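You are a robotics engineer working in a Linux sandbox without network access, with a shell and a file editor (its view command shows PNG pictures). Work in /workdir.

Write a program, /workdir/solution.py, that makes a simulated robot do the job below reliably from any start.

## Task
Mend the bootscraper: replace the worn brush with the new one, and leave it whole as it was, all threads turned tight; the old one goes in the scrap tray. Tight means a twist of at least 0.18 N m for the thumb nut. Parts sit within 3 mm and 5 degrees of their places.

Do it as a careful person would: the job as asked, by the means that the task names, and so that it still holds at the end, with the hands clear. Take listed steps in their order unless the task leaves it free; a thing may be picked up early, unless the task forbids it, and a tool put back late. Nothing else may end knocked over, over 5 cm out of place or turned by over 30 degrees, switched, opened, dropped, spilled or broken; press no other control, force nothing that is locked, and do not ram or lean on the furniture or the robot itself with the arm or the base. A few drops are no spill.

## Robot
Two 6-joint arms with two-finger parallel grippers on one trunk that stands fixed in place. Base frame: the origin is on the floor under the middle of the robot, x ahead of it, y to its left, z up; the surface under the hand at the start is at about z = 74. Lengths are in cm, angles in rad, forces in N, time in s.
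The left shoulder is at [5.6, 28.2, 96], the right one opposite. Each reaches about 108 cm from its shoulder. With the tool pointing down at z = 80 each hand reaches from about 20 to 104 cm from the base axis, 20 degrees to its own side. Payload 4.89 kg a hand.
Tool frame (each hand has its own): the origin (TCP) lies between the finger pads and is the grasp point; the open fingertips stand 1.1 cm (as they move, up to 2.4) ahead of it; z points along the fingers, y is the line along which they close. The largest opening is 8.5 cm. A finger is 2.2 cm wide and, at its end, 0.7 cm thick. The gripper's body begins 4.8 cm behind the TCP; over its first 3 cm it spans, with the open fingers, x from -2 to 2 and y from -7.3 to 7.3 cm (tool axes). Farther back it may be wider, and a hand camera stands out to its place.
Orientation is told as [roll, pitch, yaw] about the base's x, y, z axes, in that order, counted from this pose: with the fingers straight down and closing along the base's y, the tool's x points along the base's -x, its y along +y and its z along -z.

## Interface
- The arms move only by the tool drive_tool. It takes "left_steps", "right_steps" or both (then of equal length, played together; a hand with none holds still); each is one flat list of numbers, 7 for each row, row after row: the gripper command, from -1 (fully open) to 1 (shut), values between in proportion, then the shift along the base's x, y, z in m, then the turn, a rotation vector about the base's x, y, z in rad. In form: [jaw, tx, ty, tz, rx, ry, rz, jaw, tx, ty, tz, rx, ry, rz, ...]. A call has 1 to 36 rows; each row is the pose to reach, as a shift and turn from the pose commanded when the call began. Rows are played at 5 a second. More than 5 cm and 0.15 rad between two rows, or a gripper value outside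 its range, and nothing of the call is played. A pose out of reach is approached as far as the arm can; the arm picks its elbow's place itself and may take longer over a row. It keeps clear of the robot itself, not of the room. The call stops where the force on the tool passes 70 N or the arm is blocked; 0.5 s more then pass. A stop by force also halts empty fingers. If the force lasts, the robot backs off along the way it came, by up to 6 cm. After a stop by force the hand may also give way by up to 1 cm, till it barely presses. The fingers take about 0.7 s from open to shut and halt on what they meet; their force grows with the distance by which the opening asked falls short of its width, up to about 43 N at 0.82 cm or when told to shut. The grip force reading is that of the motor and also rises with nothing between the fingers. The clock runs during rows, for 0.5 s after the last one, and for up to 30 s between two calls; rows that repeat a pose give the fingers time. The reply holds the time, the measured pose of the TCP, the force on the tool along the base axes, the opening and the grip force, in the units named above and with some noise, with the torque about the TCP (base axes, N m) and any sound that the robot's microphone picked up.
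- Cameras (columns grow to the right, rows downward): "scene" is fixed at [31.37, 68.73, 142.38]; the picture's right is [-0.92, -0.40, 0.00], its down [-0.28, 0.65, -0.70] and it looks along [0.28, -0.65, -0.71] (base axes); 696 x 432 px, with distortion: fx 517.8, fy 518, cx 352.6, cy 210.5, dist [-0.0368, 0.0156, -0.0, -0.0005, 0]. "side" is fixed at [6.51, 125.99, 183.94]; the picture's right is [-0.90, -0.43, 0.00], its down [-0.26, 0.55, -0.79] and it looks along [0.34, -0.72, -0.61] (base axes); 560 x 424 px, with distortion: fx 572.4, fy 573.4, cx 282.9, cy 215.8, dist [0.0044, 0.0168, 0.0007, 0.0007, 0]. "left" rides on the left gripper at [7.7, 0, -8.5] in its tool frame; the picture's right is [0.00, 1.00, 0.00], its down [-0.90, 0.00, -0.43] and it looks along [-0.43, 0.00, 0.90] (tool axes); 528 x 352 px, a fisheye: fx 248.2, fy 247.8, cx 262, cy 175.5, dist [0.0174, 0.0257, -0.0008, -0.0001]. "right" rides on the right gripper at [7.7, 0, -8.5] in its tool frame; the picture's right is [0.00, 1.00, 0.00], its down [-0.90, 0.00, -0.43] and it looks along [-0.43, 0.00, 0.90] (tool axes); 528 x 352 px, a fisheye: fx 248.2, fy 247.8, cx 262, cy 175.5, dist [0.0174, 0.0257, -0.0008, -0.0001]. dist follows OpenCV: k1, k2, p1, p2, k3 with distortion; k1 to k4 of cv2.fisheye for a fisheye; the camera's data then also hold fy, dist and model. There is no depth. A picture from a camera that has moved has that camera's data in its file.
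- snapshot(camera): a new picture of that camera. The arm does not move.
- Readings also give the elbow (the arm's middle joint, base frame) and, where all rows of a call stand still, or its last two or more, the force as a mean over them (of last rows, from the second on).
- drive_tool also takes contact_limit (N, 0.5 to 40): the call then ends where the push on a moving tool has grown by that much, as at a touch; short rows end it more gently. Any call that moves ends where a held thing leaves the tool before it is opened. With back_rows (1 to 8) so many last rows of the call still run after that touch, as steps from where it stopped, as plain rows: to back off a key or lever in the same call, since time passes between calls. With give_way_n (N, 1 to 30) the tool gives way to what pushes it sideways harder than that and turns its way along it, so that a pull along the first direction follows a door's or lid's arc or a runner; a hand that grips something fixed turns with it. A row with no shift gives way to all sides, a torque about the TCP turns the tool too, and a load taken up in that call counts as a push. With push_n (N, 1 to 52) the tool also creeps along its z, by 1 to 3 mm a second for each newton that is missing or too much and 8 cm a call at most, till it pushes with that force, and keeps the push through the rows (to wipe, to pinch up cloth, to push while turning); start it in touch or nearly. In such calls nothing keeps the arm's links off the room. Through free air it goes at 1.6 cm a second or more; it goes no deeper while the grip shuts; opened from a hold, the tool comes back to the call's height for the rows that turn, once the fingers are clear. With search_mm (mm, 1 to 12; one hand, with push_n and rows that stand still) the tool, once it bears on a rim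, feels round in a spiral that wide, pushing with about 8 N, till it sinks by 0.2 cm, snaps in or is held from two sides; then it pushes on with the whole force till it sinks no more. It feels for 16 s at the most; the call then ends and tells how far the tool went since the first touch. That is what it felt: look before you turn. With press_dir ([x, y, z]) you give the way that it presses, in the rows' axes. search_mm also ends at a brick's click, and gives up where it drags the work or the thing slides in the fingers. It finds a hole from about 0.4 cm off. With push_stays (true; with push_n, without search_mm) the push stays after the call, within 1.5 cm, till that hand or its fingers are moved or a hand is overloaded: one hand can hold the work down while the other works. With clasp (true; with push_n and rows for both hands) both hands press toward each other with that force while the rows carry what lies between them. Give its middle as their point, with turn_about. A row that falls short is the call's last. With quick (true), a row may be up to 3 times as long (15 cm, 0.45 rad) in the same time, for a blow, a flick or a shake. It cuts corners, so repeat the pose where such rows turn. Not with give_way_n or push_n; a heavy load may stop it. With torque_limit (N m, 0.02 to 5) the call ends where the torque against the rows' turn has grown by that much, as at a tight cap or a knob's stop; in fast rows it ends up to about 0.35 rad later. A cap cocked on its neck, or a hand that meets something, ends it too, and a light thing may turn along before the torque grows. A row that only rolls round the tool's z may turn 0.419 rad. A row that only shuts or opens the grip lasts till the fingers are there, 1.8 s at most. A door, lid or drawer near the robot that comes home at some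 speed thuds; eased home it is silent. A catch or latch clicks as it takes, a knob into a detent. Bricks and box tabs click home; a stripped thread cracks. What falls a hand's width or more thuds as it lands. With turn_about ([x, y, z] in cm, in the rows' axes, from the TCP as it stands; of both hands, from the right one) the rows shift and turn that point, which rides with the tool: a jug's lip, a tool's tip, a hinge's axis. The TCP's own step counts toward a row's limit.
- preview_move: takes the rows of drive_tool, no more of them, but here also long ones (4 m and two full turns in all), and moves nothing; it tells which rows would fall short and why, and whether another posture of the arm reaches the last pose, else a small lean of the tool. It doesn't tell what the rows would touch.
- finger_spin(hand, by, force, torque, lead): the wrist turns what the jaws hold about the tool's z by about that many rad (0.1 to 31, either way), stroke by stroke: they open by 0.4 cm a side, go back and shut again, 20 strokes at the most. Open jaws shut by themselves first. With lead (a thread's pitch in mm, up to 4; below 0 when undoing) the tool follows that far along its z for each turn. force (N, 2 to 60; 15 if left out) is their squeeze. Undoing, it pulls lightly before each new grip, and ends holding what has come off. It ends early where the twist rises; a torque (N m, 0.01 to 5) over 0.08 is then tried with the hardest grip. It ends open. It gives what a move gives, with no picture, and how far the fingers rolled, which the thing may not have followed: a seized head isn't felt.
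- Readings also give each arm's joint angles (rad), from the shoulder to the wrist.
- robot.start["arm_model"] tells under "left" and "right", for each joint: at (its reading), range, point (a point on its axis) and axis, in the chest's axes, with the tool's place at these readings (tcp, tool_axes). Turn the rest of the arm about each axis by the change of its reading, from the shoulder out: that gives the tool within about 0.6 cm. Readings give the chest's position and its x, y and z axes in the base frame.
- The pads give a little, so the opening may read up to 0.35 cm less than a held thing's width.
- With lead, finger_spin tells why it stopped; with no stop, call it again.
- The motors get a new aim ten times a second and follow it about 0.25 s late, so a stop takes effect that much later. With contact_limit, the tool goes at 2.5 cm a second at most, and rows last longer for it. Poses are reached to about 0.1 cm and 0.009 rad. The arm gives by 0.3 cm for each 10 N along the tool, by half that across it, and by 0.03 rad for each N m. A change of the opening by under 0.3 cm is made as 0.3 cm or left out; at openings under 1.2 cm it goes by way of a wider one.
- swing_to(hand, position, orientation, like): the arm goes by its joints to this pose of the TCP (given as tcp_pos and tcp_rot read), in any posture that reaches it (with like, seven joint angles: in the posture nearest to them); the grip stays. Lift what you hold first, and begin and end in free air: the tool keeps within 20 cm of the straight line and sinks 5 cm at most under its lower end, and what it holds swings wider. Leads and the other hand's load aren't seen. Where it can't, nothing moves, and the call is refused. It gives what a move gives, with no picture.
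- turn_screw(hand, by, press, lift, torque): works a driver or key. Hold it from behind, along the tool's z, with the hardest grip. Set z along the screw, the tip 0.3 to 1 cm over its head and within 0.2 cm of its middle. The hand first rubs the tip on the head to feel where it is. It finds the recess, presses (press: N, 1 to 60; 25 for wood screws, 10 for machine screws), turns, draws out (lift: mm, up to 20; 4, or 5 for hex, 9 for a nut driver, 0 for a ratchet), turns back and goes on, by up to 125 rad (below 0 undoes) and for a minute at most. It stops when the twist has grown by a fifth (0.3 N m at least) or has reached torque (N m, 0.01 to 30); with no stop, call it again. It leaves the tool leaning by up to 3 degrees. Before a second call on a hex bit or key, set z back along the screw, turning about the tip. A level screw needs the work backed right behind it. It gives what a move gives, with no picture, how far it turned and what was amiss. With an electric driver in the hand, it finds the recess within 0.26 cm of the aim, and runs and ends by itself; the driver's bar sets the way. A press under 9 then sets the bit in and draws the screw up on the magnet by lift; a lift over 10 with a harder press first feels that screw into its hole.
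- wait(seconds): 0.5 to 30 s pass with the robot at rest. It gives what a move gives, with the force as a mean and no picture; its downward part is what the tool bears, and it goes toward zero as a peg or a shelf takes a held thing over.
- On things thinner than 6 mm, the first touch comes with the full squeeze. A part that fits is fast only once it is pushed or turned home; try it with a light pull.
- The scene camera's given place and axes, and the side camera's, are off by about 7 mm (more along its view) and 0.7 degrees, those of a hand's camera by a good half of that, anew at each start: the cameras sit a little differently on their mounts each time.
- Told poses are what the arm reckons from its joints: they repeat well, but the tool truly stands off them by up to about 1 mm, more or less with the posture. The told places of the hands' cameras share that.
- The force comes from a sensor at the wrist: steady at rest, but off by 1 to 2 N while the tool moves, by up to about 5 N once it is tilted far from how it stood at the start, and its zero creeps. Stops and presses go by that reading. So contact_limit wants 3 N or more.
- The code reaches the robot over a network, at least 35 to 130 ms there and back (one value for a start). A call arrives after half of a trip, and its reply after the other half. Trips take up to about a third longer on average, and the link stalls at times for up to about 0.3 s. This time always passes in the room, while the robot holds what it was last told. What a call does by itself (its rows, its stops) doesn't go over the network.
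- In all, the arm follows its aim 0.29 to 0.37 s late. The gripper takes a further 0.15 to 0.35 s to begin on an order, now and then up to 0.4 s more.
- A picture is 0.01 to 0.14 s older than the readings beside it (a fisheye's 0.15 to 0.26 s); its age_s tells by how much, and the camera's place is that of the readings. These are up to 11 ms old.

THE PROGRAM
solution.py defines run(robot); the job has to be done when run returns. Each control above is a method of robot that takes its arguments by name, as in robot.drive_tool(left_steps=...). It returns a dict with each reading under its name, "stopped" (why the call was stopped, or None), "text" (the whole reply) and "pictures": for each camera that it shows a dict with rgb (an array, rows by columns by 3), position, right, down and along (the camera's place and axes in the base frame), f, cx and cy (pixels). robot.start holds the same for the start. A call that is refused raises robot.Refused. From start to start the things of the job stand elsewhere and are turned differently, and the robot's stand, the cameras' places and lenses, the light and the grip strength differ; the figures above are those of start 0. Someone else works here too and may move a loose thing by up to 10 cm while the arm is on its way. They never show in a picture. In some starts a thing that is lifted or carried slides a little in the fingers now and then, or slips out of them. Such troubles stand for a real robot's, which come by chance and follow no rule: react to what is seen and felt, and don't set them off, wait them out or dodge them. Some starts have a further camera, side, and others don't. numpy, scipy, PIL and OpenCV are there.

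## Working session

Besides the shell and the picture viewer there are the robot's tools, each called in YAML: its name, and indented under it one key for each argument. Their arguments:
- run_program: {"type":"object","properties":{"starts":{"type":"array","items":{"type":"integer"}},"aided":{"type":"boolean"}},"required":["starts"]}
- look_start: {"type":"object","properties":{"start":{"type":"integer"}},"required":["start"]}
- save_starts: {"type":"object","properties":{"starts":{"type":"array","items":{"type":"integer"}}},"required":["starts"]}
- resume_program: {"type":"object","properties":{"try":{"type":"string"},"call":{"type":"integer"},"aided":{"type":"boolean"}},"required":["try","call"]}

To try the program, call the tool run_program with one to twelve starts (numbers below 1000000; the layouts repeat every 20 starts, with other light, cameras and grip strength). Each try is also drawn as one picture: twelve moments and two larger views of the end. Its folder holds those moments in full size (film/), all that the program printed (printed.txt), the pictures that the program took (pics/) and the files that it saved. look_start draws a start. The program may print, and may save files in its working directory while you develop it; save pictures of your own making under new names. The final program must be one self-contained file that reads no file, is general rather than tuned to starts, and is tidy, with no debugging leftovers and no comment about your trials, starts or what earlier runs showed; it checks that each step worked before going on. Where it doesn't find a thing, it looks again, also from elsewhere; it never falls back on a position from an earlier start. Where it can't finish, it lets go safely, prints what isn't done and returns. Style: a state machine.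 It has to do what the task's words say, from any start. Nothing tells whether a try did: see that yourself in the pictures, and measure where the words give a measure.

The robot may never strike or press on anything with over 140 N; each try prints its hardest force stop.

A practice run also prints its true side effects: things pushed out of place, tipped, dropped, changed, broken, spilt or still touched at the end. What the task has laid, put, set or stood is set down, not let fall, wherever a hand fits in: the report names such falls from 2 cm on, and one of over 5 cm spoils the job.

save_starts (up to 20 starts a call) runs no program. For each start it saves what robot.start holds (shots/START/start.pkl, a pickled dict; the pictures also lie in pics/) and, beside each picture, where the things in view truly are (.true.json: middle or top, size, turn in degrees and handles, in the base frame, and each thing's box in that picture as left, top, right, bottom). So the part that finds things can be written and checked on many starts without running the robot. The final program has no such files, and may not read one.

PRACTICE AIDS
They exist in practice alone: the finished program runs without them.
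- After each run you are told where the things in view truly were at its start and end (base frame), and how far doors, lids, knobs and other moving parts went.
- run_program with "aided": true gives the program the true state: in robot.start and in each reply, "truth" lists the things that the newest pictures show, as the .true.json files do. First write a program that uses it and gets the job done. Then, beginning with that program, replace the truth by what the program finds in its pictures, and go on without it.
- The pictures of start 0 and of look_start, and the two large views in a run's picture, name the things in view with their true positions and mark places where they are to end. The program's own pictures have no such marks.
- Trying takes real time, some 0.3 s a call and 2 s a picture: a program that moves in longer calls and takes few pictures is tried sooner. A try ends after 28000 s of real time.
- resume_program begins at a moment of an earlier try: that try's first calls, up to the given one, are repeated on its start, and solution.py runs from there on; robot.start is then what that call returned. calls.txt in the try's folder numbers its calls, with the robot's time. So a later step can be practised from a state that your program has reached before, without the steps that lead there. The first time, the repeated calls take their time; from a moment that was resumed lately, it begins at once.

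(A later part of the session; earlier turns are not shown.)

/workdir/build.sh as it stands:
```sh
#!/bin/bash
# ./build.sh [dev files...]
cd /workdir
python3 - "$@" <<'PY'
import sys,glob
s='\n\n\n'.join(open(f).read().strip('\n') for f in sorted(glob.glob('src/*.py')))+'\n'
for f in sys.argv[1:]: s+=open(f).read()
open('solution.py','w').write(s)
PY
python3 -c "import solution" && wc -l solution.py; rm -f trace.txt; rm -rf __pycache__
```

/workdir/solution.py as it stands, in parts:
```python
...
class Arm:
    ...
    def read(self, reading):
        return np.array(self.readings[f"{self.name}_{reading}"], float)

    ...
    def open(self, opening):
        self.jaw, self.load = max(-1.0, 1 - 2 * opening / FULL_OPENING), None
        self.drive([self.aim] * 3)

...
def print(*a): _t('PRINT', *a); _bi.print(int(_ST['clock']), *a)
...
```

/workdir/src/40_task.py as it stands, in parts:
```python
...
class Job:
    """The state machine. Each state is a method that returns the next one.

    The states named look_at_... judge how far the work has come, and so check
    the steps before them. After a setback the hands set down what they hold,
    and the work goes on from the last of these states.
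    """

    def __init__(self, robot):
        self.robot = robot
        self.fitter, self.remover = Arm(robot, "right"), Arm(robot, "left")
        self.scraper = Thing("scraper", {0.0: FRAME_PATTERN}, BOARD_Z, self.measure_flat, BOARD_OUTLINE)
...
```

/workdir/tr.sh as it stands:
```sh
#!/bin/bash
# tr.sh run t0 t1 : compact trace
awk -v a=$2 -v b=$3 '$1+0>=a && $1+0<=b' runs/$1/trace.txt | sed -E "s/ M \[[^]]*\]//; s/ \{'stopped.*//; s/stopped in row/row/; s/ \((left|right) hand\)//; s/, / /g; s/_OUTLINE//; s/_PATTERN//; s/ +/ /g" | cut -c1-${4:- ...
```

run_program:
  starts: [134,135,136,137,138,139,140,141,142,143,144,145]
  aided: true

```text
start 134: the program ran to its end; ended at 805 s after 311 calls; force stops 0; side effects: none; picture: runs/033_start134/film.png
truly, at the start (base frame, cm): scraper frame middle [52.8, -3.8, 79.8], turned -85.0 degrees; new brush middle [43.3, -35.8, 76.6], turned -86.0 degrees; thumb nut middle [53.7, -15.2, 79.0], turned -85.0 degrees; worn brush middle [52.8, -3.8, 78.6], turned -85.0 degrees; scrap tray top [53.1, 20.0, 75.0], turned -2.0 degrees; scrap tray middle [53.1, 20.0, 75.9], turned -2.0 degrees; scraper kit board middle [52.1, -6.0, 74.3], turned -92.0 degrees; scraper leaflet middle [82.7, -19.2, 87.3], turned -89.0 degrees
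truly, at the end (base frame, cm): scraper frame middle [52.8, -3.8, 79.8], turned -85.0 degrees; new brush middle [52.9, -3.8, 78.6], turned -85.0 degrees; thumb nut middle [53.7, -15.2, 79.0], turned -26.0 degrees; worn brush middle [53.1, 19.8, 77.0], turned -2.0 degrees; scrap tray top [53.1, 19.9, 75.0], turned -2.0 degrees; scrap tray middle [53.1, 19.9, 75.9], turned -2.0 degrees; scraper kit board middle [52.1, -6.0, 74.3], turned -92.0 degrees; scraper leaflet middle [82.7, -19.2, 87.3], turned -89.0 degrees
362 scrap_worn_brush: the worn brush tipped in the fingers
805 Done. The nut bears a twist of 0.25 N m without turning.

start 135: the program ran to its end; ended at 803 s after 294 calls; force stops 0; side effects: none; picture: runs/033_start135/film.png
truly, at the start (base frame, cm): scraper frame middle [60.7, -3.0, 79.8], turned -86.0 degrees; new brush middle [55.3, -28.5, 76.6], turned 20.0 degrees; thumb nut middle [61.6, -14.5, 79.0], turned -86.0 degrees; worn brush middle [60.7, -3.0, 78.6], turned -86.0 degrees; scrap tray top [59.6, 28.3, 75.0], turned -2.0 degrees; scrap tray middle [59.6, 28.3, 75.9], turned -2.0 degrees; scraper kit board middle [58.7, 2.3, 74.3], turned -92.0 degrees; scraper leaflet middle [87.3, -6.1, 87.3], turned -90.0 degrees
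truly, at the end (base frame, cm): scraper frame middle [60.7, -3.0, 79.8], turned -86.0 degrees; new brush middle [60.7, -3.0, 78.6], turned 94.0 degrees; thumb nut middle [61.5, -14.5, 79.0], turned -29.0 degrees; worn brush middle [59.6, 28.3, 77.0], turned -2.0 degrees; scrap tray top [59.6, 28.3, 75.0], turned -2.0 degrees; scrap tray middle [59.6, 28.3, 75.9], turned -2.0 degrees; scraper kit board middle [58.7, 2.3, 74.3], turned -92.0 degrees; scraper leaflet middle [87.3, -6.1, 87.3], turned -90.0 degrees
364 scrap_worn_brush: the left hand lost what it held
802 Done. The nut bears a twist of 0.25 N m without turning.

start 136: the program ran to its end; ended at 783 s after 265 calls; force stops 0; side effects: none; picture: runs/033_start136/film.png
truly, at the start (base frame, cm): scraper frame middle [59.6, -6.3, 79.8], turned -86.0 degrees; new brush middle [50.9, -37.4, 76.6], turned 98.0 degrees; thumb nut middle [60.4, -17.8, 79.0], turned -86.0 degrees; worn brush middle [59.6, -6.3, 78.6], turned -86.0 degrees; scrap tray top [59.3, 20.1, 75.0], turned -1.0 degrees; scrap tray middle [59.3, 20.1, 75.9], turned -1.0 degrees; scraper kit board middle [58.9, -5.9, 74.3], turned -91.0 degrees; scraper leaflet middle [89.3, -12.2, 87.3], turned -93.0 degrees
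truly, at the end (base frame, cm): scraper frame middle [59.6, -6.3, 79.8], turned -86.0 degrees; new brush middle [59.7, -6.3, 78.6], turned 94.0 degrees; thumb nut middle [60.4, -17.7, 79.0], turned -30.0 degrees; worn brush middle [59.3, 20.1, 77.0], turned -1.0 degrees; scrap tray top [59.3, 20.1, 75.0], turned -1.0 degrees; scrap tray middle [59.3, 20.1, 75.9], turned -1.0 degrees; scraper kit board middle [58.9, -5.9, 74.3], turned -91.0 degrees; scraper leaflet middle [89.3, -12.2, 87.3], turned -93.0 degrees
782 Done. The nut bears a twist of 0.25 N m without turning.

start 137: the program ran to its end; ended at 742 s after 246 calls; force stops 0; side effects: none; picture: runs/033_start137/film.png
truly, at the start (base frame, cm): scraper frame middle [74.7, 5.1, 79.8], turned -40.0 degrees; new brush middle [91.9, -18.6, 76.6], turned 59.0 degrees; thumb nut middle [83.5, -2.3, 79.0], turned -40.0 degrees; worn brush middle [74.7, 5.1, 78.6], turned -40.0 degrees; scrap tray top [59.3, 22.2, 75.0], turned 48.0 degrees; scrap tray middle [59.3, 22.2, 75.9], turned 48.0 degrees
truly, at the end (base frame, cm): scraper frame middle [74.7, 5.1, 79.8], turned -40.0 degrees; new brush middle [74.8, 5.0, 78.6], turned 140.0 degrees; thumb nut middle [83.5, -2.3, 79.0], turned -25.0 degrees; worn brush middle [59.3, 22.0, 77.0], turned 48.0 degrees; scrap tray top [59.3, 22.2, 75.0], turned 48.0 degrees; scrap tray middle [59.3, 22.2, 75.9], turned 48.0 degrees
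742 Done. The nut bears a twist of 0.25 N m without turning.

start 138: the program ran to its end; ended at 759 s after 263 calls; force stops 0; side effects: none; picture: runs/033_start138/film.png
truly, at the start (base frame, cm): scraper frame middle [61.5, -13.4, 79.8], turned -99.0 degrees; new brush middle [65.6, -42.0, 76.6], turned 169.0 degrees; thumb nut middle [59.7, -24.7, 79.0], turned -99.0 degrees; worn brush middle [61.5, -13.4, 78.6], turned -99.0 degrees; scrap tray top [61.2, 13.4, 75.0], turned 3.0 degrees; scrap tray middle [61.2, 13.4, 75.9], turned 3.0 degrees; scraper kit board middle [62.5, -12.5, 74.3], turned -87.0 degrees; scraper leaflet middle [93.3, -1.1, 87.3], turned -96.0 degrees
truly, at the end (base frame, cm): scraper frame middle [61.5, -13.4, 79.8], turned -99.0 degrees; new brush middle [61.6, -13.4, 78.6], turned -99.0 degrees; thumb nut middle [59.7, -24.7, 79.0], turned 138.0 degrees; worn brush middle [61.1, 13.3, 77.0], turned 3.0 degrees; scrap tray top [61.2, 13.4, 75.0], turned 3.0 degrees; scrap tray middle [61.2, 13.4, 75.9], turned 3.0 degrees; scraper kit board middle [62.5, -12.5, 74.3], turned -87.0 degrees; scraper leaflet middle [93.3, -1.1, 87.3], turned -96.0 degrees
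759 Done. The nut bears a twist of 0.25 N m without turning.

start 139: the program ran to its end; ended at 776 s after 234 calls; force stops 0; side effects: none; picture: runs/033_start139/film.png
truly, at the start (base frame, cm): scraper frame middle [65.6, 1.1, 79.8], turned -81.0 degrees; new brush middle [67.0, -32.5, 76.6], turned -176.0 degrees; thumb nut middle [67.4, -10.2, 79.0], turned -81.0 degrees; worn brush middle [65.6, 1.1, 78.6], turned -81.0 degrees; scrap tray top [64.5, 24.7, 75.0], turned 1.0 degrees; scrap tray middle [64.5, 24.7, 75.9], turned 1.0 degrees; scraper kit board middle [65.1, -1.3, 74.3], turned -89.0 degrees
truly, at the end (base frame, cm): scraper frame middle [65.6, 1.1, 79.8], turned -81.0 degrees; new brush middle [65.6, 1.1, 78.6], turned -81.0 degrees; thumb nut middle [67.3, -10.2, 79.0], turned -96.0 degrees; worn brush middle [64.4, 24.7, 77.0], turned 1.0 degrees; scrap tray top [64.5, 24.7, 75.0], turned 1.0 degrees; scrap tray middle [64.5, 24.7, 75.9], turned 1.0 degrees; scraper kit board middle [65.1, -1.3, 74.3], turned -89.0 degrees
776 Done. The nut bears a twist of 0.25 N m without turning.

start 140: the program ran to its end; ended at 966 s after 261 calls; force stops 0; side effects: none; picture: runs/033_start140/film.png
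truly, at the start (base frame, cm): scraper frame middle [60.2, 5.3, 79.8], turned -98.0 degrees; new brush middle [58.1, -24.5, 76.6], turned -123.0 degrees; thumb nut middle [58.6, -6.1, 79.0], turned -98.0 degrees; worn brush middle [60.2, 5.3, 78.6], turned -98.0 degrees; scrap tray top [64.2, 34.0, 75.0], turned -2.0 degrees; scrap tray middle [64.2, 34.0, 75.9], turned -2.0 degrees; scraper kit board middle [63.4, 8.0, 74.3], turned -92.0 degrees
truly, at the end (base frame, cm): scraper frame middle [60.2, 5.3, 79.8], turned -98.0 degrees; new brush middle [60.2, 5.3, 78.6], turned -98.0 degrees; thumb nut middle [58.6, -6.1, 79.0], turned -126.0 degrees; worn brush middle [64.1, 34.0, 77.0], turned -2.0 degrees; scrap tray top [64.2, 34.0, 75.0], turned -2.0 degrees; scrap tray middle [64.2, 34.0, 75.9], turned -2.0 degrees; scraper kit board middle [63.4, 8.0, 74.3], turned -92.0 degrees
965 Done. The nut bears a twist of 0.25 N m without turning.

start 141: the program ran to its end; ended at 759 s after 284 calls; force stops 0; side effects: none; picture: runs/033_start141/film.png
truly, at the start (base frame, cm): scraper frame middle [59.5, -12.2, 79.8], turned -105.0 degrees; new brush middle [60.3, -45.3, 76.6], turned 69.0 degrees; thumb nut middle [56.5, -23.3, 79.0], turned -105.0 degrees; worn brush middle [59.5, -12.2, 78.6], turned -105.0 degrees; scrap tray top [61.0, 13.5, 75.0], turned 0.0 degrees; scrap tray middle [61.0, 13.5, 75.9], turned 0.0 degrees; scraper kit board middle [61.1, -12.5, 74.3], turned -90.0 degrees
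truly, at the end (base frame, cm): scraper frame middle [59.5, -12.2, 79.8], turned -105.0 degrees; new brush middle [59.5, -12.3, 78.6], turned 75.0 degrees; thumb nut middle [56.5, -23.3, 79.0], turned -119.0 degrees; worn brush middle [61.0, 13.5, 77.0], turned 0.0 degrees; scrap tray top [61.0, 13.5, 75.0], turned 0.0 degrees; scrap tray middle [61.0, 13.5, 75.9], turned 0.0 degrees; scraper kit board middle [61.1, -12.5, 74.3], turned -90.0 degrees
759 Done. The nut bears a twist of 0.25 N m without turning.

start 142: the program ran to its end; ended at 741 s after 246 calls; force stops 0; side effects: none; picture: runs/033_start142/film.png
truly, at the start (base frame, cm): scraper frame middle [59.0, -9.0, 79.8], turned -93.0 degrees; new brush middle [54.2, -31.1, 76.6], turned -176.0 degrees; thumb nut middle [58.4, -20.5, 79.0], turned -93.0 degrees; worn brush middle [59.0, -9.0, 78.6], turned -93.0 degrees; scrap tray top [59.9, 20.9, 75.0], turned 0.0 degrees; scrap tray middle [59.9, 20.9, 75.9], turned 0.0 degrees; scraper kit board middle [59.8, -5.1, 74.3], turned -90.0 degrees
truly, at the end (base frame, cm): scraper frame middle [59.0, -9.1, 79.8], turned -93.0 degrees; new brush middle [59.1, -9.1, 78.6], turned -93.0 degrees; thumb nut middle [58.4, -20.5, 79.0], turned -35.0 degrees; worn brush middle [59.8, 20.8, 77.0], turned 0.0 degrees; scrap tray top [59.9, 20.9, 75.0], turned 0.0 degrees; scrap tray middle [59.9, 20.9, 75.9], turned 0.0 degrees; scraper kit board middle [59.8, -5.1, 74.3], turned -90.0 degrees
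741 Done. The nut bears a twist of 0.25 N m without turning.

start 143: the program ran to its end; ended at 752 s after 257 calls; force stops 0; side effects: none; picture: runs/033_start143/film.png
truly, at the start (base frame, cm): scraper frame middle [58.7, -5.2, 79.8], turned -83.0 degrees; new brush middle [55.9, -30.1, 76.6], turned -174.0 degrees; thumb nut middle [60.2, -16.6, 79.0], turned -83.0 degrees; worn brush middle [58.7, -5.2, 78.6], turned -83.0 degrees; scrap tray top [56.1, 24.0, 75.0], turned 2.0 degrees; scrap tray middle [56.1, 24.0, 75.9], turned 2.0 degrees; scraper kit board middle [56.9, -2.0, 74.3], turned -88.0 degrees; scraper leaflet middle [88.3, -11.7, 87.3], turned -95.0 degrees
truly, at the end (base frame, cm): scraper frame middle [58.8, -5.2, 79.8], turned -83.0 degrees; new brush middle [58.8, -5.2, 78.6], turned -83.0 degrees; thumb nut middle [60.2, -16.6, 79.0], turned -26.0 degrees; worn brush middle [56.1, 23.9, 77.0], turned 2.0 degrees; scrap tray top [56.1, 24.0, 75.0], turned 2.0 degrees; scrap tray middle [56.1, 24.0, 75.9], turned 2.0 degrees; scraper kit board middle [56.9, -2.0, 74.3], turned -88.0 degrees; scraper leaflet middle [88.3, -11.7, 87.3], turned -95.0 degrees
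752 Done. The nut bears a twist of 0.25 N m without turning.

start 144: the program ran to its end; ended at 783 s after 268 calls; force stops 0; side effects: none; picture: runs/033_start144/film.png
truly, at the start (base frame, cm): scraper frame middle [63.1, 0.4, 79.8], turned -81.0 degrees; new brush middle [59.6, -21.2, 76.6], turned 0.0 degrees; thumb nut middle [65.0, -11.0, 79.0], turned -81.0 degrees; worn brush middle [63.1, 0.4, 78.6], turned -81.0 degrees; scrap tray top [64.5, 27.8, 75.0], turned -1.0 degrees; scrap tray middle [64.5, 27.8, 75.9], turned -1.0 degrees; scraper kit board middle [64.2, 1.8, 74.3], turned -91.0 degrees
truly, at the end (base frame, cm): scraper frame middle [63.1, 0.4, 79.8], turned -81.0 degrees; new brush middle [63.2, 0.4, 78.6], turned 99.0 degrees; thumb nut middle [64.9, -11.0, 79.0], turned -93.0 degrees; worn brush middle [64.5, 27.7, 77.0], turned -1.0 degrees; scrap tray top [64.5, 27.8, 75.0], turned -1.0 degrees; scrap tray middle [64.5, 27.8, 75.9], turned -1.0 degrees; scraper kit board middle [64.2, 1.8, 74.3], turned -91.0 degrees
783 Done. The nut bears a twist of 0.25 N m without turning.

start 145: the program ran to its end; ended at 744 s after 245 calls; force stops 0; side effects: none; picture: runs/033_start145/film.png
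truly, at the start (base frame, cm): scraper frame middle [82.6, -6.3, 79.8], turned -85.0 degrees; new brush middle [74.5, -31.1, 76.6], turned -6.0 degrees; thumb nut middle [83.6, -17.8, 79.0], turned -85.0 degrees; worn brush middle [82.6, -6.3, 78.6], turned -85.0 degrees; scrap tray top [79.6, 17.4, 75.0], turned 0.0 degrees; scrap tray middle [79.6, 17.4, 75.9], turned 0.0 degrees
truly, at the end (base frame, cm): scraper frame middle [82.6, -6.3, 79.8], turned -85.0 degrees; new brush middle [82.7, -6.4, 78.6], turned 95.0 degrees; thumb nut middle [83.7, -17.8, 79.0], turned -39.0 degrees; worn brush middle [79.5, 17.3, 77.0], turned 0.0 degrees; scrap tray top [79.6, 17.4, 75.0], turned 0.0 degrees; scrap tray middle [79.6, 17.4, 75.9], turned 0.0 degrees
743 Done. The nut bears a twist of 0.25 N m without turning.
```

```bash
cd /workdir && for d in runs/033_start*; do echo "$(basename $d): undo $(grep -c 'finge.*by-25' $d/trace.txt) tight $(grep -c 'finge.*by25' $d/trace.txt) pulls $(grep -c '> yields' $d/trace.txt) states: $(grep ' >> ' $d/trace.txt | awk '{printf "%s ", $3}' | sed 's/look_at_/L:/g; s/_brush//g')"; done; grep -h -A5 '> yields' runs/033_start1{34,35,36,37,38,39,40,41,42,43,44,45}/trace.txt | grep 'co4' | sed -E "s/ M \[[^]]*\]//" | cut -c1-200
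```

```text
033_start134: undo 3 tight 3 pulls 1 states: survey L:scraper L:nut_to_remove unscrew_nut L:nut_to_remove unscrew_nut lay_nut_aside L:nut_to_remove L:worn scrap_worn L:worn scrap_worn L:worn L:new fit_new L:new L:nut_to_fit start_nut tighten_nut check_nut 
033_start135: undo 3 tight 3 pulls 1 states: survey L:scraper L:nut_to_remove unscrew_nut L:nut_to_remove unscrew_nut lay_nut_aside L:nut_to_remove L:worn scrap_worn L:worn scrap_worn L:worn L:new fit_new L:new L:nut_to_fit start_nut tighten_nut check_nut 
033_start136: undo 3 tight 3 pulls 1 states: survey L:scraper L:nut_to_remove unscrew_nut L:nut_to_remove unscrew_nut lay_nut_aside L:nut_to_remove L:worn scrap_worn L:worn L:new fit_new L:new L:nut_to_fit start_nut tighten_nut check_nut 
033_start137: undo 3 tight 3 pulls 1 states: survey L:scraper L:nut_to_remove unscrew_nut L:nut_to_remove unscrew_nut lay_nut_aside L:nut_to_remove L:worn scrap_worn L:worn L:new fit_new L:new L:nut_to_fit start_nut tighten_nut check_nut 
033_start138: undo 4 tight 3 pulls 1 states: survey L:scraper L:nut_to_remove unscrew_nut L:nut_to_remove unscrew_nut lay_nut_aside L:nut_to_remove L:worn scrap_worn L:worn L:new fit_new L:new L:nut_to_fit start_nut tighten_nut check_nut 
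033_start139: undo 3 tight 4 pulls 0 states: survey L:scraper L:nut_to_remove unscrew_nut lay_nut_aside L:nut_to_remove L:worn scrap_worn L:worn L:new fit_new L:new L:nut_to_fit start_nut tighten_nut check_nut 
033_start140: undo 7 tight 3 pulls 2 states: survey L:scraper L:nut_to_remove unscrew_nut L:nut_to_remove unscrew_nut L:nut_to_remove unscrew_nut lay_nut_aside L:nut_to_remove L:worn scrap_worn L:worn L:new fit_new L:new L:nut_to_fit start_nut tighten_nut check_nut 
033_start141: undo 3 tight 3 pulls 0 states: survey L:scraper L:nut_to_remove unscrew_nut lay_nut_aside L:nut_to_remove L:worn scrap_worn L:worn L:new fit_new L:new fit_new L:new L:nut_to_fit start_nut tighten_nut check_nut 
033_start142: undo 3 tight 3 pulls 1 states: survey L:scraper L:nut_to_remove unscrew_nut L:nut_to_remove unscrew_nut lay_nut_aside L:nut_to_remove L:worn scrap_worn L:worn L:new fit_new L:new L:nut_to_fit start_nut tighten_nut check_nut 
033_start143: undo 3 tight 3 pulls 1 states: survey L:scraper L:nut_to_remove unscrew_nut L:nut_to_remove unscrew_nut lay_nut_aside L:nut_to_remove L:worn scrap_worn L:worn L:new fit_new L:new L:nut_to_fit start_nut tighten_nut check_nut 
033_start144: undo 4 tight 3 pulls 1 states: survey L:scraper L:nut_to_remove unscrew_nut L:nut_to_remove unscrew_nut lay_nut_aside L:nut_to_remove L:worn scrap_worn L:worn L:new fit_new L:new L:nut_to_fit start_nut tighten_nut check_nut 
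033_start145: undo 3 tight 3 pulls 1 states: survey L:scraper L:nut_to_remove unscrew_nut L:nut_to_remove unscrew_nut lay_nut_aside L:nut_to_remove L:worn scrap_worn L:worn L:new fit_new L:new L:nut_to_fit start_nut tighten_nut check_nut 
 290.0  #67 drive r 11 co4 [53.65, -15.13, 82.1] [0.002, 0.004, 1.653] F [0.1, -0.2, -0.9] w 2.64 33.7  
 297.2  #67 drive r 11 co4 [61.52, -14.47, 82.2] [0.0, 0.0, 1.648] F [-0.3, -0.4, -1.4] w 2.62 38.2  
 330.8  #83 drive r 11 co4 [60.41, -17.48, 82.07] [0.0, 0.0, 1.639] F [0.1, 0.1, -0.7] w 2.65 33.8  
 297.4  #67 drive r 11 co4 [83.46, -2.29, 82.28] [0.004, 0.0, 2.445] F [-0.4, 0.3, -0.5] w 2.68 32.7  
 293.5  #67 drive r 11 co4 [59.73, -24.63, 81.46] [0.002, 0.003, 1.412] F [-0.5, 0.1, 0.4] w 2.64 42.3 stopped in row 4 (right hand): TOUCH {'stopped in row 4 (right hand)': "the force on the tool cha
 298.2  #70 drive r 11 co4 [58.56, -6.02, 81.49] [-0.004, 0.003, 1.428] F [-0.2, 0.1, 0.0] w 2.68 30.5 stopped in row 4 (right hand): TOUCH {'stopped in row 4 (right hand)': "the force on the tool cha
 516.4  #86 drive r 11 co4 [58.56, -6.02, 81.47] [0.002, 0.002, 1.428] F [-0.5, 0.3, -0.7] w 2.64 30.8 stopped in row 5 (right hand): TOUCH {'stopped in row 5 (right hand)': "the force on the tool cha
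 299.4  #67 drive r 11 co4 [58.37, -20.49, 82.21] [-0.002, -0.002, 1.52] F [-0.2, 0.2, -1.1] w 2.64 34.7  
 305.5  #73 drive r 11 co4 [60.16, -16.53, 82.28] [0.0, -0.002, 1.698] F [-0.3, 0.1, -0.5] w 2.65 35.9  
 290.5  #67 drive r 11 co4 [64.91, -10.9, 81.47] [0.0, -0.002, 1.73] F [0.0, -0.9, 0.0] w 2.65 37.1 stopped in row 5 (right hand): TOUCH {'stopped in row 5 (right hand)': "the force on the tool change
 298.8  #67 drive r 11 co4 [83.65, -17.79, 82.31] [0.002, -0.002, 1.665] F [1.1, 0.6, -0.5] w 2.68 30.7  
```

```bash
cd /workdir && ./tr.sh 033_start140 60 480 190 | grep -E ">>|> |finge|TRUTH thumb|NUT|co4|PRINT" | head -70
```

```text
 70.4 search NUT 0.99 [58.56 -6.26 79.80 | 0.0 0.0 0.00]
 70.4 >> look_at_nut_to_remove
 70.4 > find right nut
 72.7 search NUT 0.99 [58.56 -5.71 78.20 | 0.0 0.0 81.79]
 72.7 best NUT 1.00 n1 [58.59 -6.10 79.80 | 0.0 -0.0 76.53] moved [0.25 -0.07 -0.00 | 0.0 -0.0 -5.26]
 72.7 >> unscrew_nut
 72.7 > straddle_nut
 79.3 search NUT 0.92 [58.69 -6.60 79.80 | 0.0 0.0 76.53]
 79.3 best NUT 1.00 n1 [58.55 -6.07 79.77 | -0.0 -0.3 76.53] moved [0.02 0.04 -0.03 | -0.0 -0.3 0.00]
 147.4 #56 finge r 0 by-25.0 le-1.25 fo25 to1.0 [58.55 -6.14 81.19] [-0.016 0.0 2.986] F [-0.5 -0.3 -0.5] w 4.0 0.1 {'fingers rolled': -14.137 'strokes': 6}
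 212.7 #57 finge r 0 by-25.0 le-1.25 fo25 to1.0 [58.49 -6.1 81.41] [-0.009 -0.003 2.978] F [-0.2 -0.1 -0.9] w 4.08 0.1 {'fingers rolled': -12.566 'strokes': 5}
 277.9 #58 finge r 0 by-25.0 le-1.25 fo25 to1.0 [58.54 -6.11 81.66] [-0.007 0.0 2.974] F [-0.5 -0.2 -0.5] w 4.08 0.1 {'fingers rolled': -12.566 'strokes': 5}
 279.2 >> look_at_nut_to_remove
 279.2 > find right nut
 285.5 TRUTH thumb nut [58.6 -6.1 79.7] -11.0 0
 285.5 search NUT 0.99 [58.75 -5.27 78.20 | 0.0 0.0 81.79]
 285.5 best NUT 0.98 n1 [58.66 -5.79 79.80 | -0.0 -0.0 81.80] moved [0.12 -0.04 0.00 | -0.0 -0.0 0.01]
 285.5 >> unscrew_nut
 285.5 > straddle_nut
 292.1 search NUT 0.92 [58.26 -5.89 79.80 | 0.0 0.0 81.80]
 292.1 best NUT 0.97 n1 [58.54 -6.02 80.47 | -0.1 -0.3 81.80] moved [-0.25 0.09 0.67 | -0.1 -0.3 -0.00]
 294.9 > yields_to_pull right
 298.2 #70 drive r 11 co4 [58.56 -6.02 81.49] [-0.004 0.003 1.428] F [-0.2 0.1 0.0] w 2.68 30.5 row 4: TOUCH
 366.7 #72 finge r 0 by-25.0 le-1.25 fo25 to1.0 [58.52 -6.1 81.63] [0.012 -0.002 3.0] F [0.2 -0.1 -0.1] w 4.04 0.1 {'fingers rolled': -10.996 'strokes': 7}
 431.9 #73 finge r 0 by-25.0 le-1.25 fo25 to1.0 [58.5 -6.06 81.85] [0.012 -0.002 3.014] F [-0.1 -0.6 -0.6] w 3.96 0.2 {'fingers rolled': -12.566 'strokes': 5}
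```

```bash
cd /workdir && ./tr.sh 033_start140 290 620 200 | grep -E ">>|> |finge|TRUTH thumb|best NUT|drive|PRINT" | head -70; ./tr.sh 033_start138 280 340 220 | grep -E "finge|TRUTH thumb|best NUT|co4";  ./tr.sh 033_start144 280 340 220 | grep -E "finge|TRUTH thumb|best NUT|co4"
```

```text
 291.0 #65 drive r 7 co6 [58.71 -5.76 83.82] [-0.005 0.002 1.424] F [0.1 0.1 -0.2] w 4.24 0.1 
 292.1 best NUT 0.97 n1 [58.54 -6.02 80.47 | -0.1 -0.3 81.80] moved [-0.25 0.09 0.67 | -0.1 -0.3 -0.00]
 294.9 #68 drive r 10 co5 [58.57 -6.01 81.47] [-0.007 0.002 1.424] F [-0.2 0.1 0.3] w 4.24 0.0 
 294.9 > yields_to_pull right
 296.8 #69 drive r 3 [58.56 -6.02 81.49] [-0.004 0.002 1.428] F [0.3 0.5 0.5] w 2.68 31.2 
 298.2 #70 drive r 11 co4 [58.56 -6.02 81.49] [-0.004 0.003 1.428] F [-0.2 0.1 0.0] w 2.68 30.5 row 4: TOUCH
 299.9 #71 drive r 3 [58.56 -6.02 81.49] [-0.004 0.003 1.426] F [-0.4 0.1 -0.3] w 4.16 0.0 
 366.7 #72 finge r 0 by-25.0 le-1.25 fo25 to1.0 [58.52 -6.1 81.63] [0.012 -0.002 3.0] F [0.2 -0.1 -0.1] w 4.04 0.1 {'fingers rolled': -10.996 'strokes': 7}
 431.9 #73 finge r 0 by-25.0 le-1.25 fo25 to1.0 [58.5 -6.06 81.85] [0.012 -0.002 3.014] F [-0.1 -0.6 -0.6] w 3.96 0.2 {'fingers rolled': -12.566 'strokes': 5}
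 496.8 #74 finge r 0 by-25.0 le-1.25 fo25 to1.0 [58.58 -6.08 82.03] [0.011 0.0 3.018] F [-0.4 0.1 -0.4] w 3.96 0.1 {'fingers rolled': -12.566 'strokes': 5}
 498.1 #75 drive r 3 [58.57 -6.08 82.02] [0.011 0.0 3.018] F [-0.1 0.2 -0.1] w 4.24 0.1 
 498.1 >> look_at_nut_to_remove
 498.1 > find right nut
 499.6 #76 drive r 4 [58.54 -6.07 89.51] [0.002 0.0 3.018] F [0.2 -0.5 -0.3] w 4.24 0.1 
 503.3 #77 drive r 15 [57.9 -9.98 99.02] [-0.002 -0.002 1.426] F [-0.3 -0.1 -1.1] w 8.52 0.0 
 504.4 TRUTH thumb nut [58.6 -6.1 79.7] 71.0 0
 504.4 best NUT 1.00 n1 [58.63 -5.79 79.80 | -0.0 0.0 83.14] moved [0.26 0.06 0.00 | -0.0 0.0 1.35]
 504.4 >> unscrew_nut
 504.4 > straddle_nut
 506.1 #80 drive r 4 [58.65 -5.8 89.49] [0.002 0.002 1.428] F [0.3 0.1 -0.5] w 4.24 0.2 
 509.3 #81 drive r 7 co6 [58.67 -5.79 83.8] [0.002 0.002 1.428] F [0.3 0.0 0.1] w 4.24 0.0 
 510.4 best NUT 0.95 n1 [58.54 -6.01 80.42 | -0.0 -0.4 83.14] moved [-0.23 0.06 0.62 | -0.0 -0.4 0.00]
 513.2 #84 drive r 10 co5 [58.51 -6.02 81.45] [0.002 0.002 1.428] F [0.0 -0.1 -0.2] w 4.24 0.1 
 513.2 > yields_to_pull right
 514.9 #85 drive r 3 [58.56 -6.03 81.47] [0.002 0.002 1.428] F [2.3 -1.1 -0.1] w 2.64 30.7 
 516.4 #86 drive r 11 co4 [58.56 -6.02 81.47] [0.002 0.002 1.428] F [-0.5 0.3 -0.7] w 2.64 30.8 row 5: TOUCH
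 518.1 #87 drive r 3 [58.56 -6.02 81.48] [0.002 0.002 1.428] F [-0.3 0.0 -0.5] w 4.2 0.0 
 537.9 #88 finge r 0 by-25.0 le-1.25 fo25 to1.0 [58.62 -6.12 82.08] [0.007 0.002 2.997] F [-0.2 -0.5 -1.2] w 2.64 30.9 it has come off its thread and is still held {'fingers rolled': -4.712 'strokes':
 537.9 >> lay_nut_aside
 539.2 #89 drive r 3 [58.62 -6.12 82.07] [0.007 0.002 2.997] F [-0.2 -0.4 -1.3] w 2.64 31.0 
 539.2 > carry_nut [52.31 -6.02 78.20 | 0.0 -0.0 81.79]
 540.5 #90 drive r 3 co12 [58.62 -6.13 82.86] [-0.001 -0.002 2.997] F [0.5 -0.6 -1.4] w 2.64 31.1 
 541.5 TRUTH thumb nut [58.5 -6.1 81.1] -20.0 0
 541.5 best NUT 1.00 n1 [58.57 -6.14 81.97 | -0.0 0.1 171.72] moved [0.05 0.02 0.11 | 0.0 0.2 -0.00]
 545.6 #93 drive r 16 co6 [52.33 -6.06 82.79] [-0.002 0.0 1.435] F [0.4 -0.7 -1.7] w 2.64 30.5 
 546.7 TRUTH thumb nut [52.4 -6.0 81.0] -109.0 0
 546.7 best NUT 0.83 n9 [52.32 -6.01 81.91 | -0.0 0.2 82.22] moved [-0.00 -0.01 0.01 | 0.1 0.2 -0.00]
 548.2 #96 drive r 2 [52.33 -6.07 82.77] [-0.002 0.0 1.426] F [0.2 -0.4 -1.4] w 2.64 30.8 
 548.2 > set_down right nut [52.31 -6.02 78.20 | 0.0 -0.0 81.79]
 550.1 #97 drive r 6 co5 [52.32 -6.08 81.07] [-0.002 0.0 1.426] F [0.2 -0.3 -0.8] w 2.64 31.0 
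 553.4 #98 drive r 13 co4 [52.32 -6.1 79.52] [-0.002 0.0 1.426] F [0.1 0.2 -1.1] w 2.64 31.0 
 555.3 #99 drive r 13 co4 [52.33 -6.09 79.16] [-0.002 0.0 1.426] F [0.1 0.0 -0.3] w 2.64 30.6 row 7: TOUCH
 557.0 #100 drive r 3 [52.33 -6.09 79.16] [-0.002 0.0 1.426] F [0.3 0.2 -0.6] w 4.12 0.1 
 557.0 >> look_at_nut_to_remove
 557.0 > find right nut
 558.7 #101 drive r 5 [52.28 -6.1 89.48] [0.003 0.002 1.426] F [0.1 -0.2 -1.0] w 4.12 0.1 
 560.2 #102 drive r 4 [51.72 -10.02 99.02] [0.002 0.0 1.428] F [-0.3 0.0 -0.6] w 8.52 0.0 
 561.3 TRUTH thumb nut [52.3 -6.0 77.4] -110.0 0
 561.3 best NUT 1.00 n1 [52.34 -6.01 78.20 | -0.0 0.0 70.84] moved [0.21 -0.00 -0.00 | -0.0 0.0 -10.95]
 561.3 >> look_at_worn_brush
 561.3 > find left tray
 564.8 #105 drive r 13 [49.98 -42.04 106.01] [0.003 0.005 0.001] F [0.4 0.0 -0.7] w 8.52 0.1 
 566.5 #106 drive l 5 [60.11 32.56 98.94] [0.003 -0.004 -0.14] F [-0.1 1.2 -1.1] w 8.52 0.0 
 567.6 > find left worn brush
 571.4 #109 drive l 15 [60.78 9.16 99.0] [0.002 -0.002 -1.712] F [0.2 1.3 -0.9] w 8.52 0.0 
 574.2 #112 drive l 4 [60.74 8.82 89.5] [0.002 -0.002 -1.728] F [0.2 1.5 -0.7] w 8.52 0.0 
 576.9 #115 drive l 4 [59.11 -2.19 89.49] [0.0 0.0 -1.719] F [0.2 1.6 -1.0] w 8.52 0.1 
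 578.0 >> scrap_worn_brush
 578.0 > pick_brush left worn brush
 578.0 > straddle_brush left worn brush
 580.1 #118 drive l 6 [61.44 13.97 89.55] [0.001 -0.002 -1.719] F [0.0 1.0 -0.8] w 5.64 0.0 
 583.5 #119 drive l 8 co6 [61.46 13.97 83.08] [0.001 -0.002 -1.719] F [0.0 1.3 -0.6] w 5.64 0.1 
 588.0 #122 drive l 12 co5 [61.45 13.99 79.02] [0.001 -0.002 -1.719] F [-0.2 1.1 -0.6] w 5.64 0.2 
 590.4 #123 drive l 3 [61.45 13.99 79.03] [0.001 -0.002 -1.719] F [-0.5 1.4 -0.5] w 4.0 30.3 
 591.5 #124 drive l 2 co8 [61.45 13.99 79.03] [0.001 -0.002 -1.719] F [-0.4 1.0 -0.9] w 4.0 30.7 
 595.5 #127 drive l 5 co8 [61.54 13.95 80.31] [0.001 0.002 -1.719] F [-0.5 0.9 -2.2] w 4.0 30.4 
 598.4 #130 drive l 5 co8 [61.47 13.93 81.52] [0.001 0.002 -1.719] F [0.3 1.2 -2.5] w 4.0 30.4 
 601.4 #133 drive l 5 co8 [61.48 13.95 82.84] [-0.005 0.002 -1.711] F [0.0 1.2 -2.3] w 4.0 30.4 
 602.5 > carry_brush left worn brush [64.13 33.95 76.60 | 0.0 0.0 -1.83]
 608.7 #136 drive l 15 co6 [63.26 26.32 82.77] [0.002 0.009 -1.712] F [0.0 0.7 -2.2] w 4.0 30.1 
 280.5 TRUTH thumb nut [59.7 -24.7 79.7] -30.0 0
 280.5 best NUT 0.85 n7 [59.81 -24.43 79.80 | 0.0 -0.0 79.85] moved [0.15 0.03 0.00 | 0.0 -0.0 -1.13]
 287.3 best NUT 0.98 n1 [59.74 -24.65 80.43 | -0.3 0.2 79.85] moved [-0.23 0.03 0.63 | -0.3 0.2 0.00]
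 293.5 #67 drive r 11 co4 [59.73 -24.63 81.46] [0.002 0.003 1.412] F [-0.5 0.1 0.4] w 2.64 42.3 row 4: TOUCH
 315.1 #69 finge r 0 by-25.0 le-1.25 fo25 to1.0 [59.75 -24.79 82.01] [0.002 -0.002 2.637] F [0.5 0.7 -0.9] w 2.64 41.1 it has come off its thread and is still held {'fingers rolled': -4.363 'strokes': 2}
 318.8 TRUTH thumb nut [59.7 -24.7 81.1] -136.0 0
 318.8 best NUT 0.89 n9 [59.52 -24.66 81.74 | 0.2 -0.0 151.09] moved [0.25 -0.02 -0.14 | 0.1 0.1 -0.00]
 323.8 TRUTH thumb nut [53.4 -24.8 81.3] 154.0 0
 323.8 best NUT 0.86 n9 [53.45 -24.67 82.02 | 0.5 -0.0 81.30] moved [-0.07 0.00 0.09 | 0.5 -0.2 0.00]
 330.5 #79 drive r 13 co4 [53.39 -24.74 79.79] [0.0 0.002 1.411] F [-0.3 0.6 -0.6] w 2.64 42.2 
 332.7 #80 drive r 13 co4 [53.44 -24.75 79.12] [0.0 0.002 1.411] F [0.2 0.6 0.5] w 2.64 41.8 row 8: TOUCH
 339.3 TRUTH thumb nut [53.4 -24.7 77.4] 153.0 0
 339.3 best NUT 0.83 n7 [53.47 -24.76 78.20 | 0.0 0.0 90.47] moved [0.07 -0.21 -0.00 | 0.0 0.0 9.49]
 284.1 best NUT 0.95 n1 [64.88 -10.92 80.43 | -0.2 -0.3 99.07] moved [-0.24 0.07 0.63 | -0.2 -0.3 0.00]
 290.5 #67 drive r 11 co4 [64.91 -10.9 81.47] [0.0 -0.002 1.73] F [0.0 -0.9 0.0] w 2.65 37.1 row 5: TOUCH
 327.1 #69 finge r 0 by-25.0 le-1.25 fo25 to1.0 [64.94 -10.96 81.94] [0.004 -0.002 2.915] F [1.1 -0.5 -1.0] w 2.67 37.1 it has come off its thread and is still held {'fingers rolled': -7.505 'strokes': 3}
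 330.9 TRUTH thumb nut [64.9 -10.9 81.2] -9.0 0
 330.9 best NUT 0.92 n9 [64.79 -10.97 81.95 | 0.2 -0.1 167.02] moved [0.11 0.03 -0.02 | 0.0 -0.0 0.00]
 336.0 TRUTH thumb nut [59.0 -12.8 81.2] -77.0 0
 336.0 best NUT 0.86 n9 [58.97 -12.77 81.94 | -0.3 0.0 99.29] moved [-0.03 0.00 0.03 | -0.2 0.1 0.00]
```

```bash
cd /workdir && ls runs/033_start135; ./tr.sh 033_start135 350 400 200 | grep -E ">>|TRUTH|PRINT|left the|hold" | head -20; ./tr.sh 033_start134 350 400 200 | grep -E ">>|TRUTH|PRINT|left the|hold" | head -20; python3 -m pyflakes solution.py 2>&1 | head; python3 -m pycodestyle --max-line-length=120 src/*.py 2>&1 | head
```

```text
calls.txt
film
film.png
log.pkl
pics
printed.txt
solution.py
trace.txt
 357.1 hold [8.84 0.02 -0.75 | -0.0 -0.7 -0.01]
 360.2 TRUTH worn brush [60.7 -3.0 79.8] -86.0 0
 360.2 hold [8.83 0.02 -0.83 | -0.0 -0.2 -0.02]
 363.3 TRUTH worn brush [60.7 -3.0 81.0] -86.0 0
 363.3 hold [8.85 0.02 -0.85 | 0.0 -0.2 -0.00]
 364.8 #115 drive l 5 co8 [60.14 5.81 82.81] [0.0 -0.009 -1.501] F [0.2 0.2 0.3] w 0.0 30.5 row 5: the held thing left the tool
 364.8 PRINT scrap_worn_brush: the left hand lost what it held
 366.5 >> look_at_worn_brush
 372.7 TRUTH worn brush [60.7 -3.0 78.6] -86.0 0
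 383.4 >> scrap_worn_brush
 397.7 hold [8.79 0.02 -0.82 | 0.0 -0.3 0.04]
 353.7 TRUTH worn brush [52.8 -3.8 78.6] -86.0 0
 353.7 hold [8.76 0.02 -0.63 | 0.0 -1.3 0.01]
 356.6 TRUTH worn brush [52.7 -3.7 79.8] -86.0 0
 356.6 hold [8.76 0.02 -0.71 | 0.0 -0.9 -0.00]
 359.4 TRUTH worn brush [52.8 -3.8 81.1] -85.0 0
 359.4 hold [8.77 0.02 -0.72 | 0.0 -0.8 0.02]
 362.3 TRUTH worn brush [52.8 -3.9 81.4] -85.0 4
 362.3 hold [8.82 0.03 -1.50 | 0.0 3.2 -0.01]
 362.3 PRINT scrap_worn_brush: the worn brush tipped in the fingers
 369.6 >> look_at_worn_brush
 375.8 TRUTH worn brush [52.8 -3.8 78.6] -85.0 0
 385.8 >> scrap_worn_brush
python3.13: No module named pyflakes
python3.13: No module named pycodestyle
```

View /workdir/runs/033_start135/film.png

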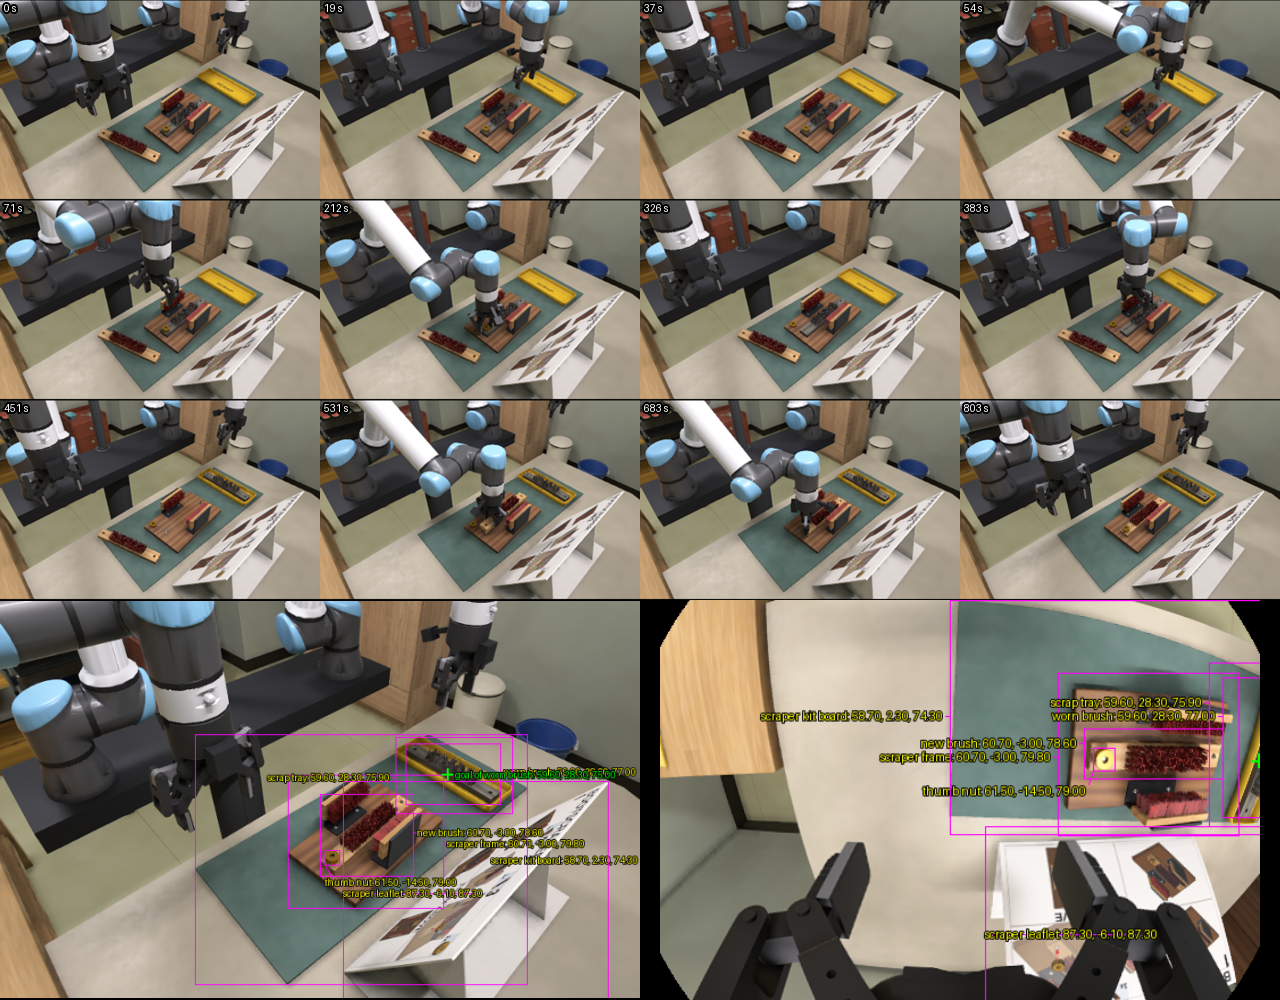

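```bash
cd /workdir && ./build.sh && python3 - <<'E'
import ast,re,collections
s=open('solution.py').read(); t=ast.parse(s)
loads=collections.Counter()
for n in ast.walk(t):
    if isinstance(n,ast.Name) and isinstance(n.ctx,ast.Load): loads[n.id]+=1
    if isinstance(n,ast.Attribute) and isinstance(n.ctx,ast.Load): loads[n.attr]+=1
defs=set()
for n in ast.walk(t):
    if isinstance(n,(ast.FunctionDef,ast.ClassDef)): defs.add(n.name)
    if isinstance(n,ast.Name) and isinstance(n.ctx,ast.Store): defs.add(n.id)
    if isinstance(n,ast.Attribute) and isinstance(n.ctx,ast.Store): defs.add(n.attr)
    if isinstance(n,ast.alias): defs.add((n.asname or n.name))
print('unused',sorted(d for d in defs if not loads[d]))
for f in ast.walk(t):
    if isinstance(f,ast.FunctionDef):
        used={n.id for n in ast.walk(f) if isinstance(n,ast.Name) and isinstance(n.ctx,ast.Load)}
        st={n.id for n in ast.walk(f) if isinstance(n,ast.Name) and isinstance(n.ctx,ast.Store)}|{a.arg for a in f.args.args}
        u=st-used-{'_','self'}
        if u: print(f.name,u)
print('long',[(i+1,len(l)) for i,l in enumerate(s.split('\n')) if len(l)>120])
for c in ("mat","red","warm","wood","yellow","brass","any brass","grey","dark"): print(c,len(re.findall('"(not )?'+c+'"',s)),end='; ')
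E
grep -n "#" solution.py | cut -c1-150
```

```text
1446 solution.py
unused ['_', '__init__', '__matmul__']
measure_nut {'nut'}
measure_brush {'brush'}
long []
mat 2; red 4; warm 3; wood 2; yellow 4; brass 3; any brass 2; grey 3; dark 2; 16:# The kit's measures.
30:# The robot's measures.
155:# ---------------------------------------------------------------- pictures
309:# ------------------------------------------------- finding things by colour
310:# A pattern is a list of patches: (colour, height over the top face, points).
311:# A colour with "not " before it must be missing there.
405:# ------------------------------------------ telling how the nut lies by its shape
407:# The nut rests upright, on the edges of its head and its collar, on its rim, or upside down.
409:# Its head and its collar, about the middle of the head.
449:# ------------------------------------------------ measuring things by edges
450:# An outline is an array of rows [point, outward direction] in the thing's own frame.
476:# One end of a brush, about the middle of its hole, with the upper and the lower edges of its back.
518:    # Where a side face shows, so does its lower edge; with a second step so close, either counts less.
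527:# How far a fit may stray from its guess: along and about the thing's own axes.
626:# ---------------------------------------------------------------- the arms
628:TRAVEL_Z = 89.5     # empty fingers pass over the side brushes
629:CLOSE_Z = 91.5      # the scraper's board fills the picture
630:LOOK_Z = 99.0       # a whole brush is in the picture
631:HIGH_Z = 106.0      # over all that stands on the table
663:    # What the arm can reach
687:    # Moving
764:    # Gripping and looking
804:# ----------------------------------------------------------------- the job
808:CARRY_Z = BOARD_Z + STUD_HEIGHT + 1.0 + BRUSH_BACK      # a brush or the nut passes over the stud
810:ON_THREAD_Z = BOARD_Z + STUD_HEIGHT - 0.18 + NUT_HEIGHT  # a nut below this has the stud's tip in its bore
811:KIT_SPREAD = 24.0                                       # farther beside the scraper stands the leaflet
813:# Places in the tray's frame and in the scraper's, whose x points to the stud.
820:# How things lie in the hand; a brush is held by its near end and points away from the camera.
823:# A fallen nut is taken with the hand pitched or rolled, and so much higher that the fingertips stay clear.
830:TWIST, PROOF_TWIST = 0.35, 0.25                         # N m: applied, and checked; 0.18 is asked for
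858:        self.hold, self.lean = None, 0.0    # the held thing's pose in the hand, and apart from that its roll
859:        self.nut_tilt, self.wary = 0.0, False   # after a setback, the nut may have fallen over
890:    # States: getting to know the place
918:    # States: taking the nut off
960:    # States: scrapping the worn brush
980:    # States: fitting the new brush
1015:    # States: putting the nut back
1054:    # Finding things
1189:    # Judging where things are
1236:    # Handling the brushes
1289:            return view     # edge on, too little of it shows to measure
1373:    # Handling the nut
```

```bash
cd /workdir && ./build.sh dev/wrap.py
```

```text
1515 solution.py
```

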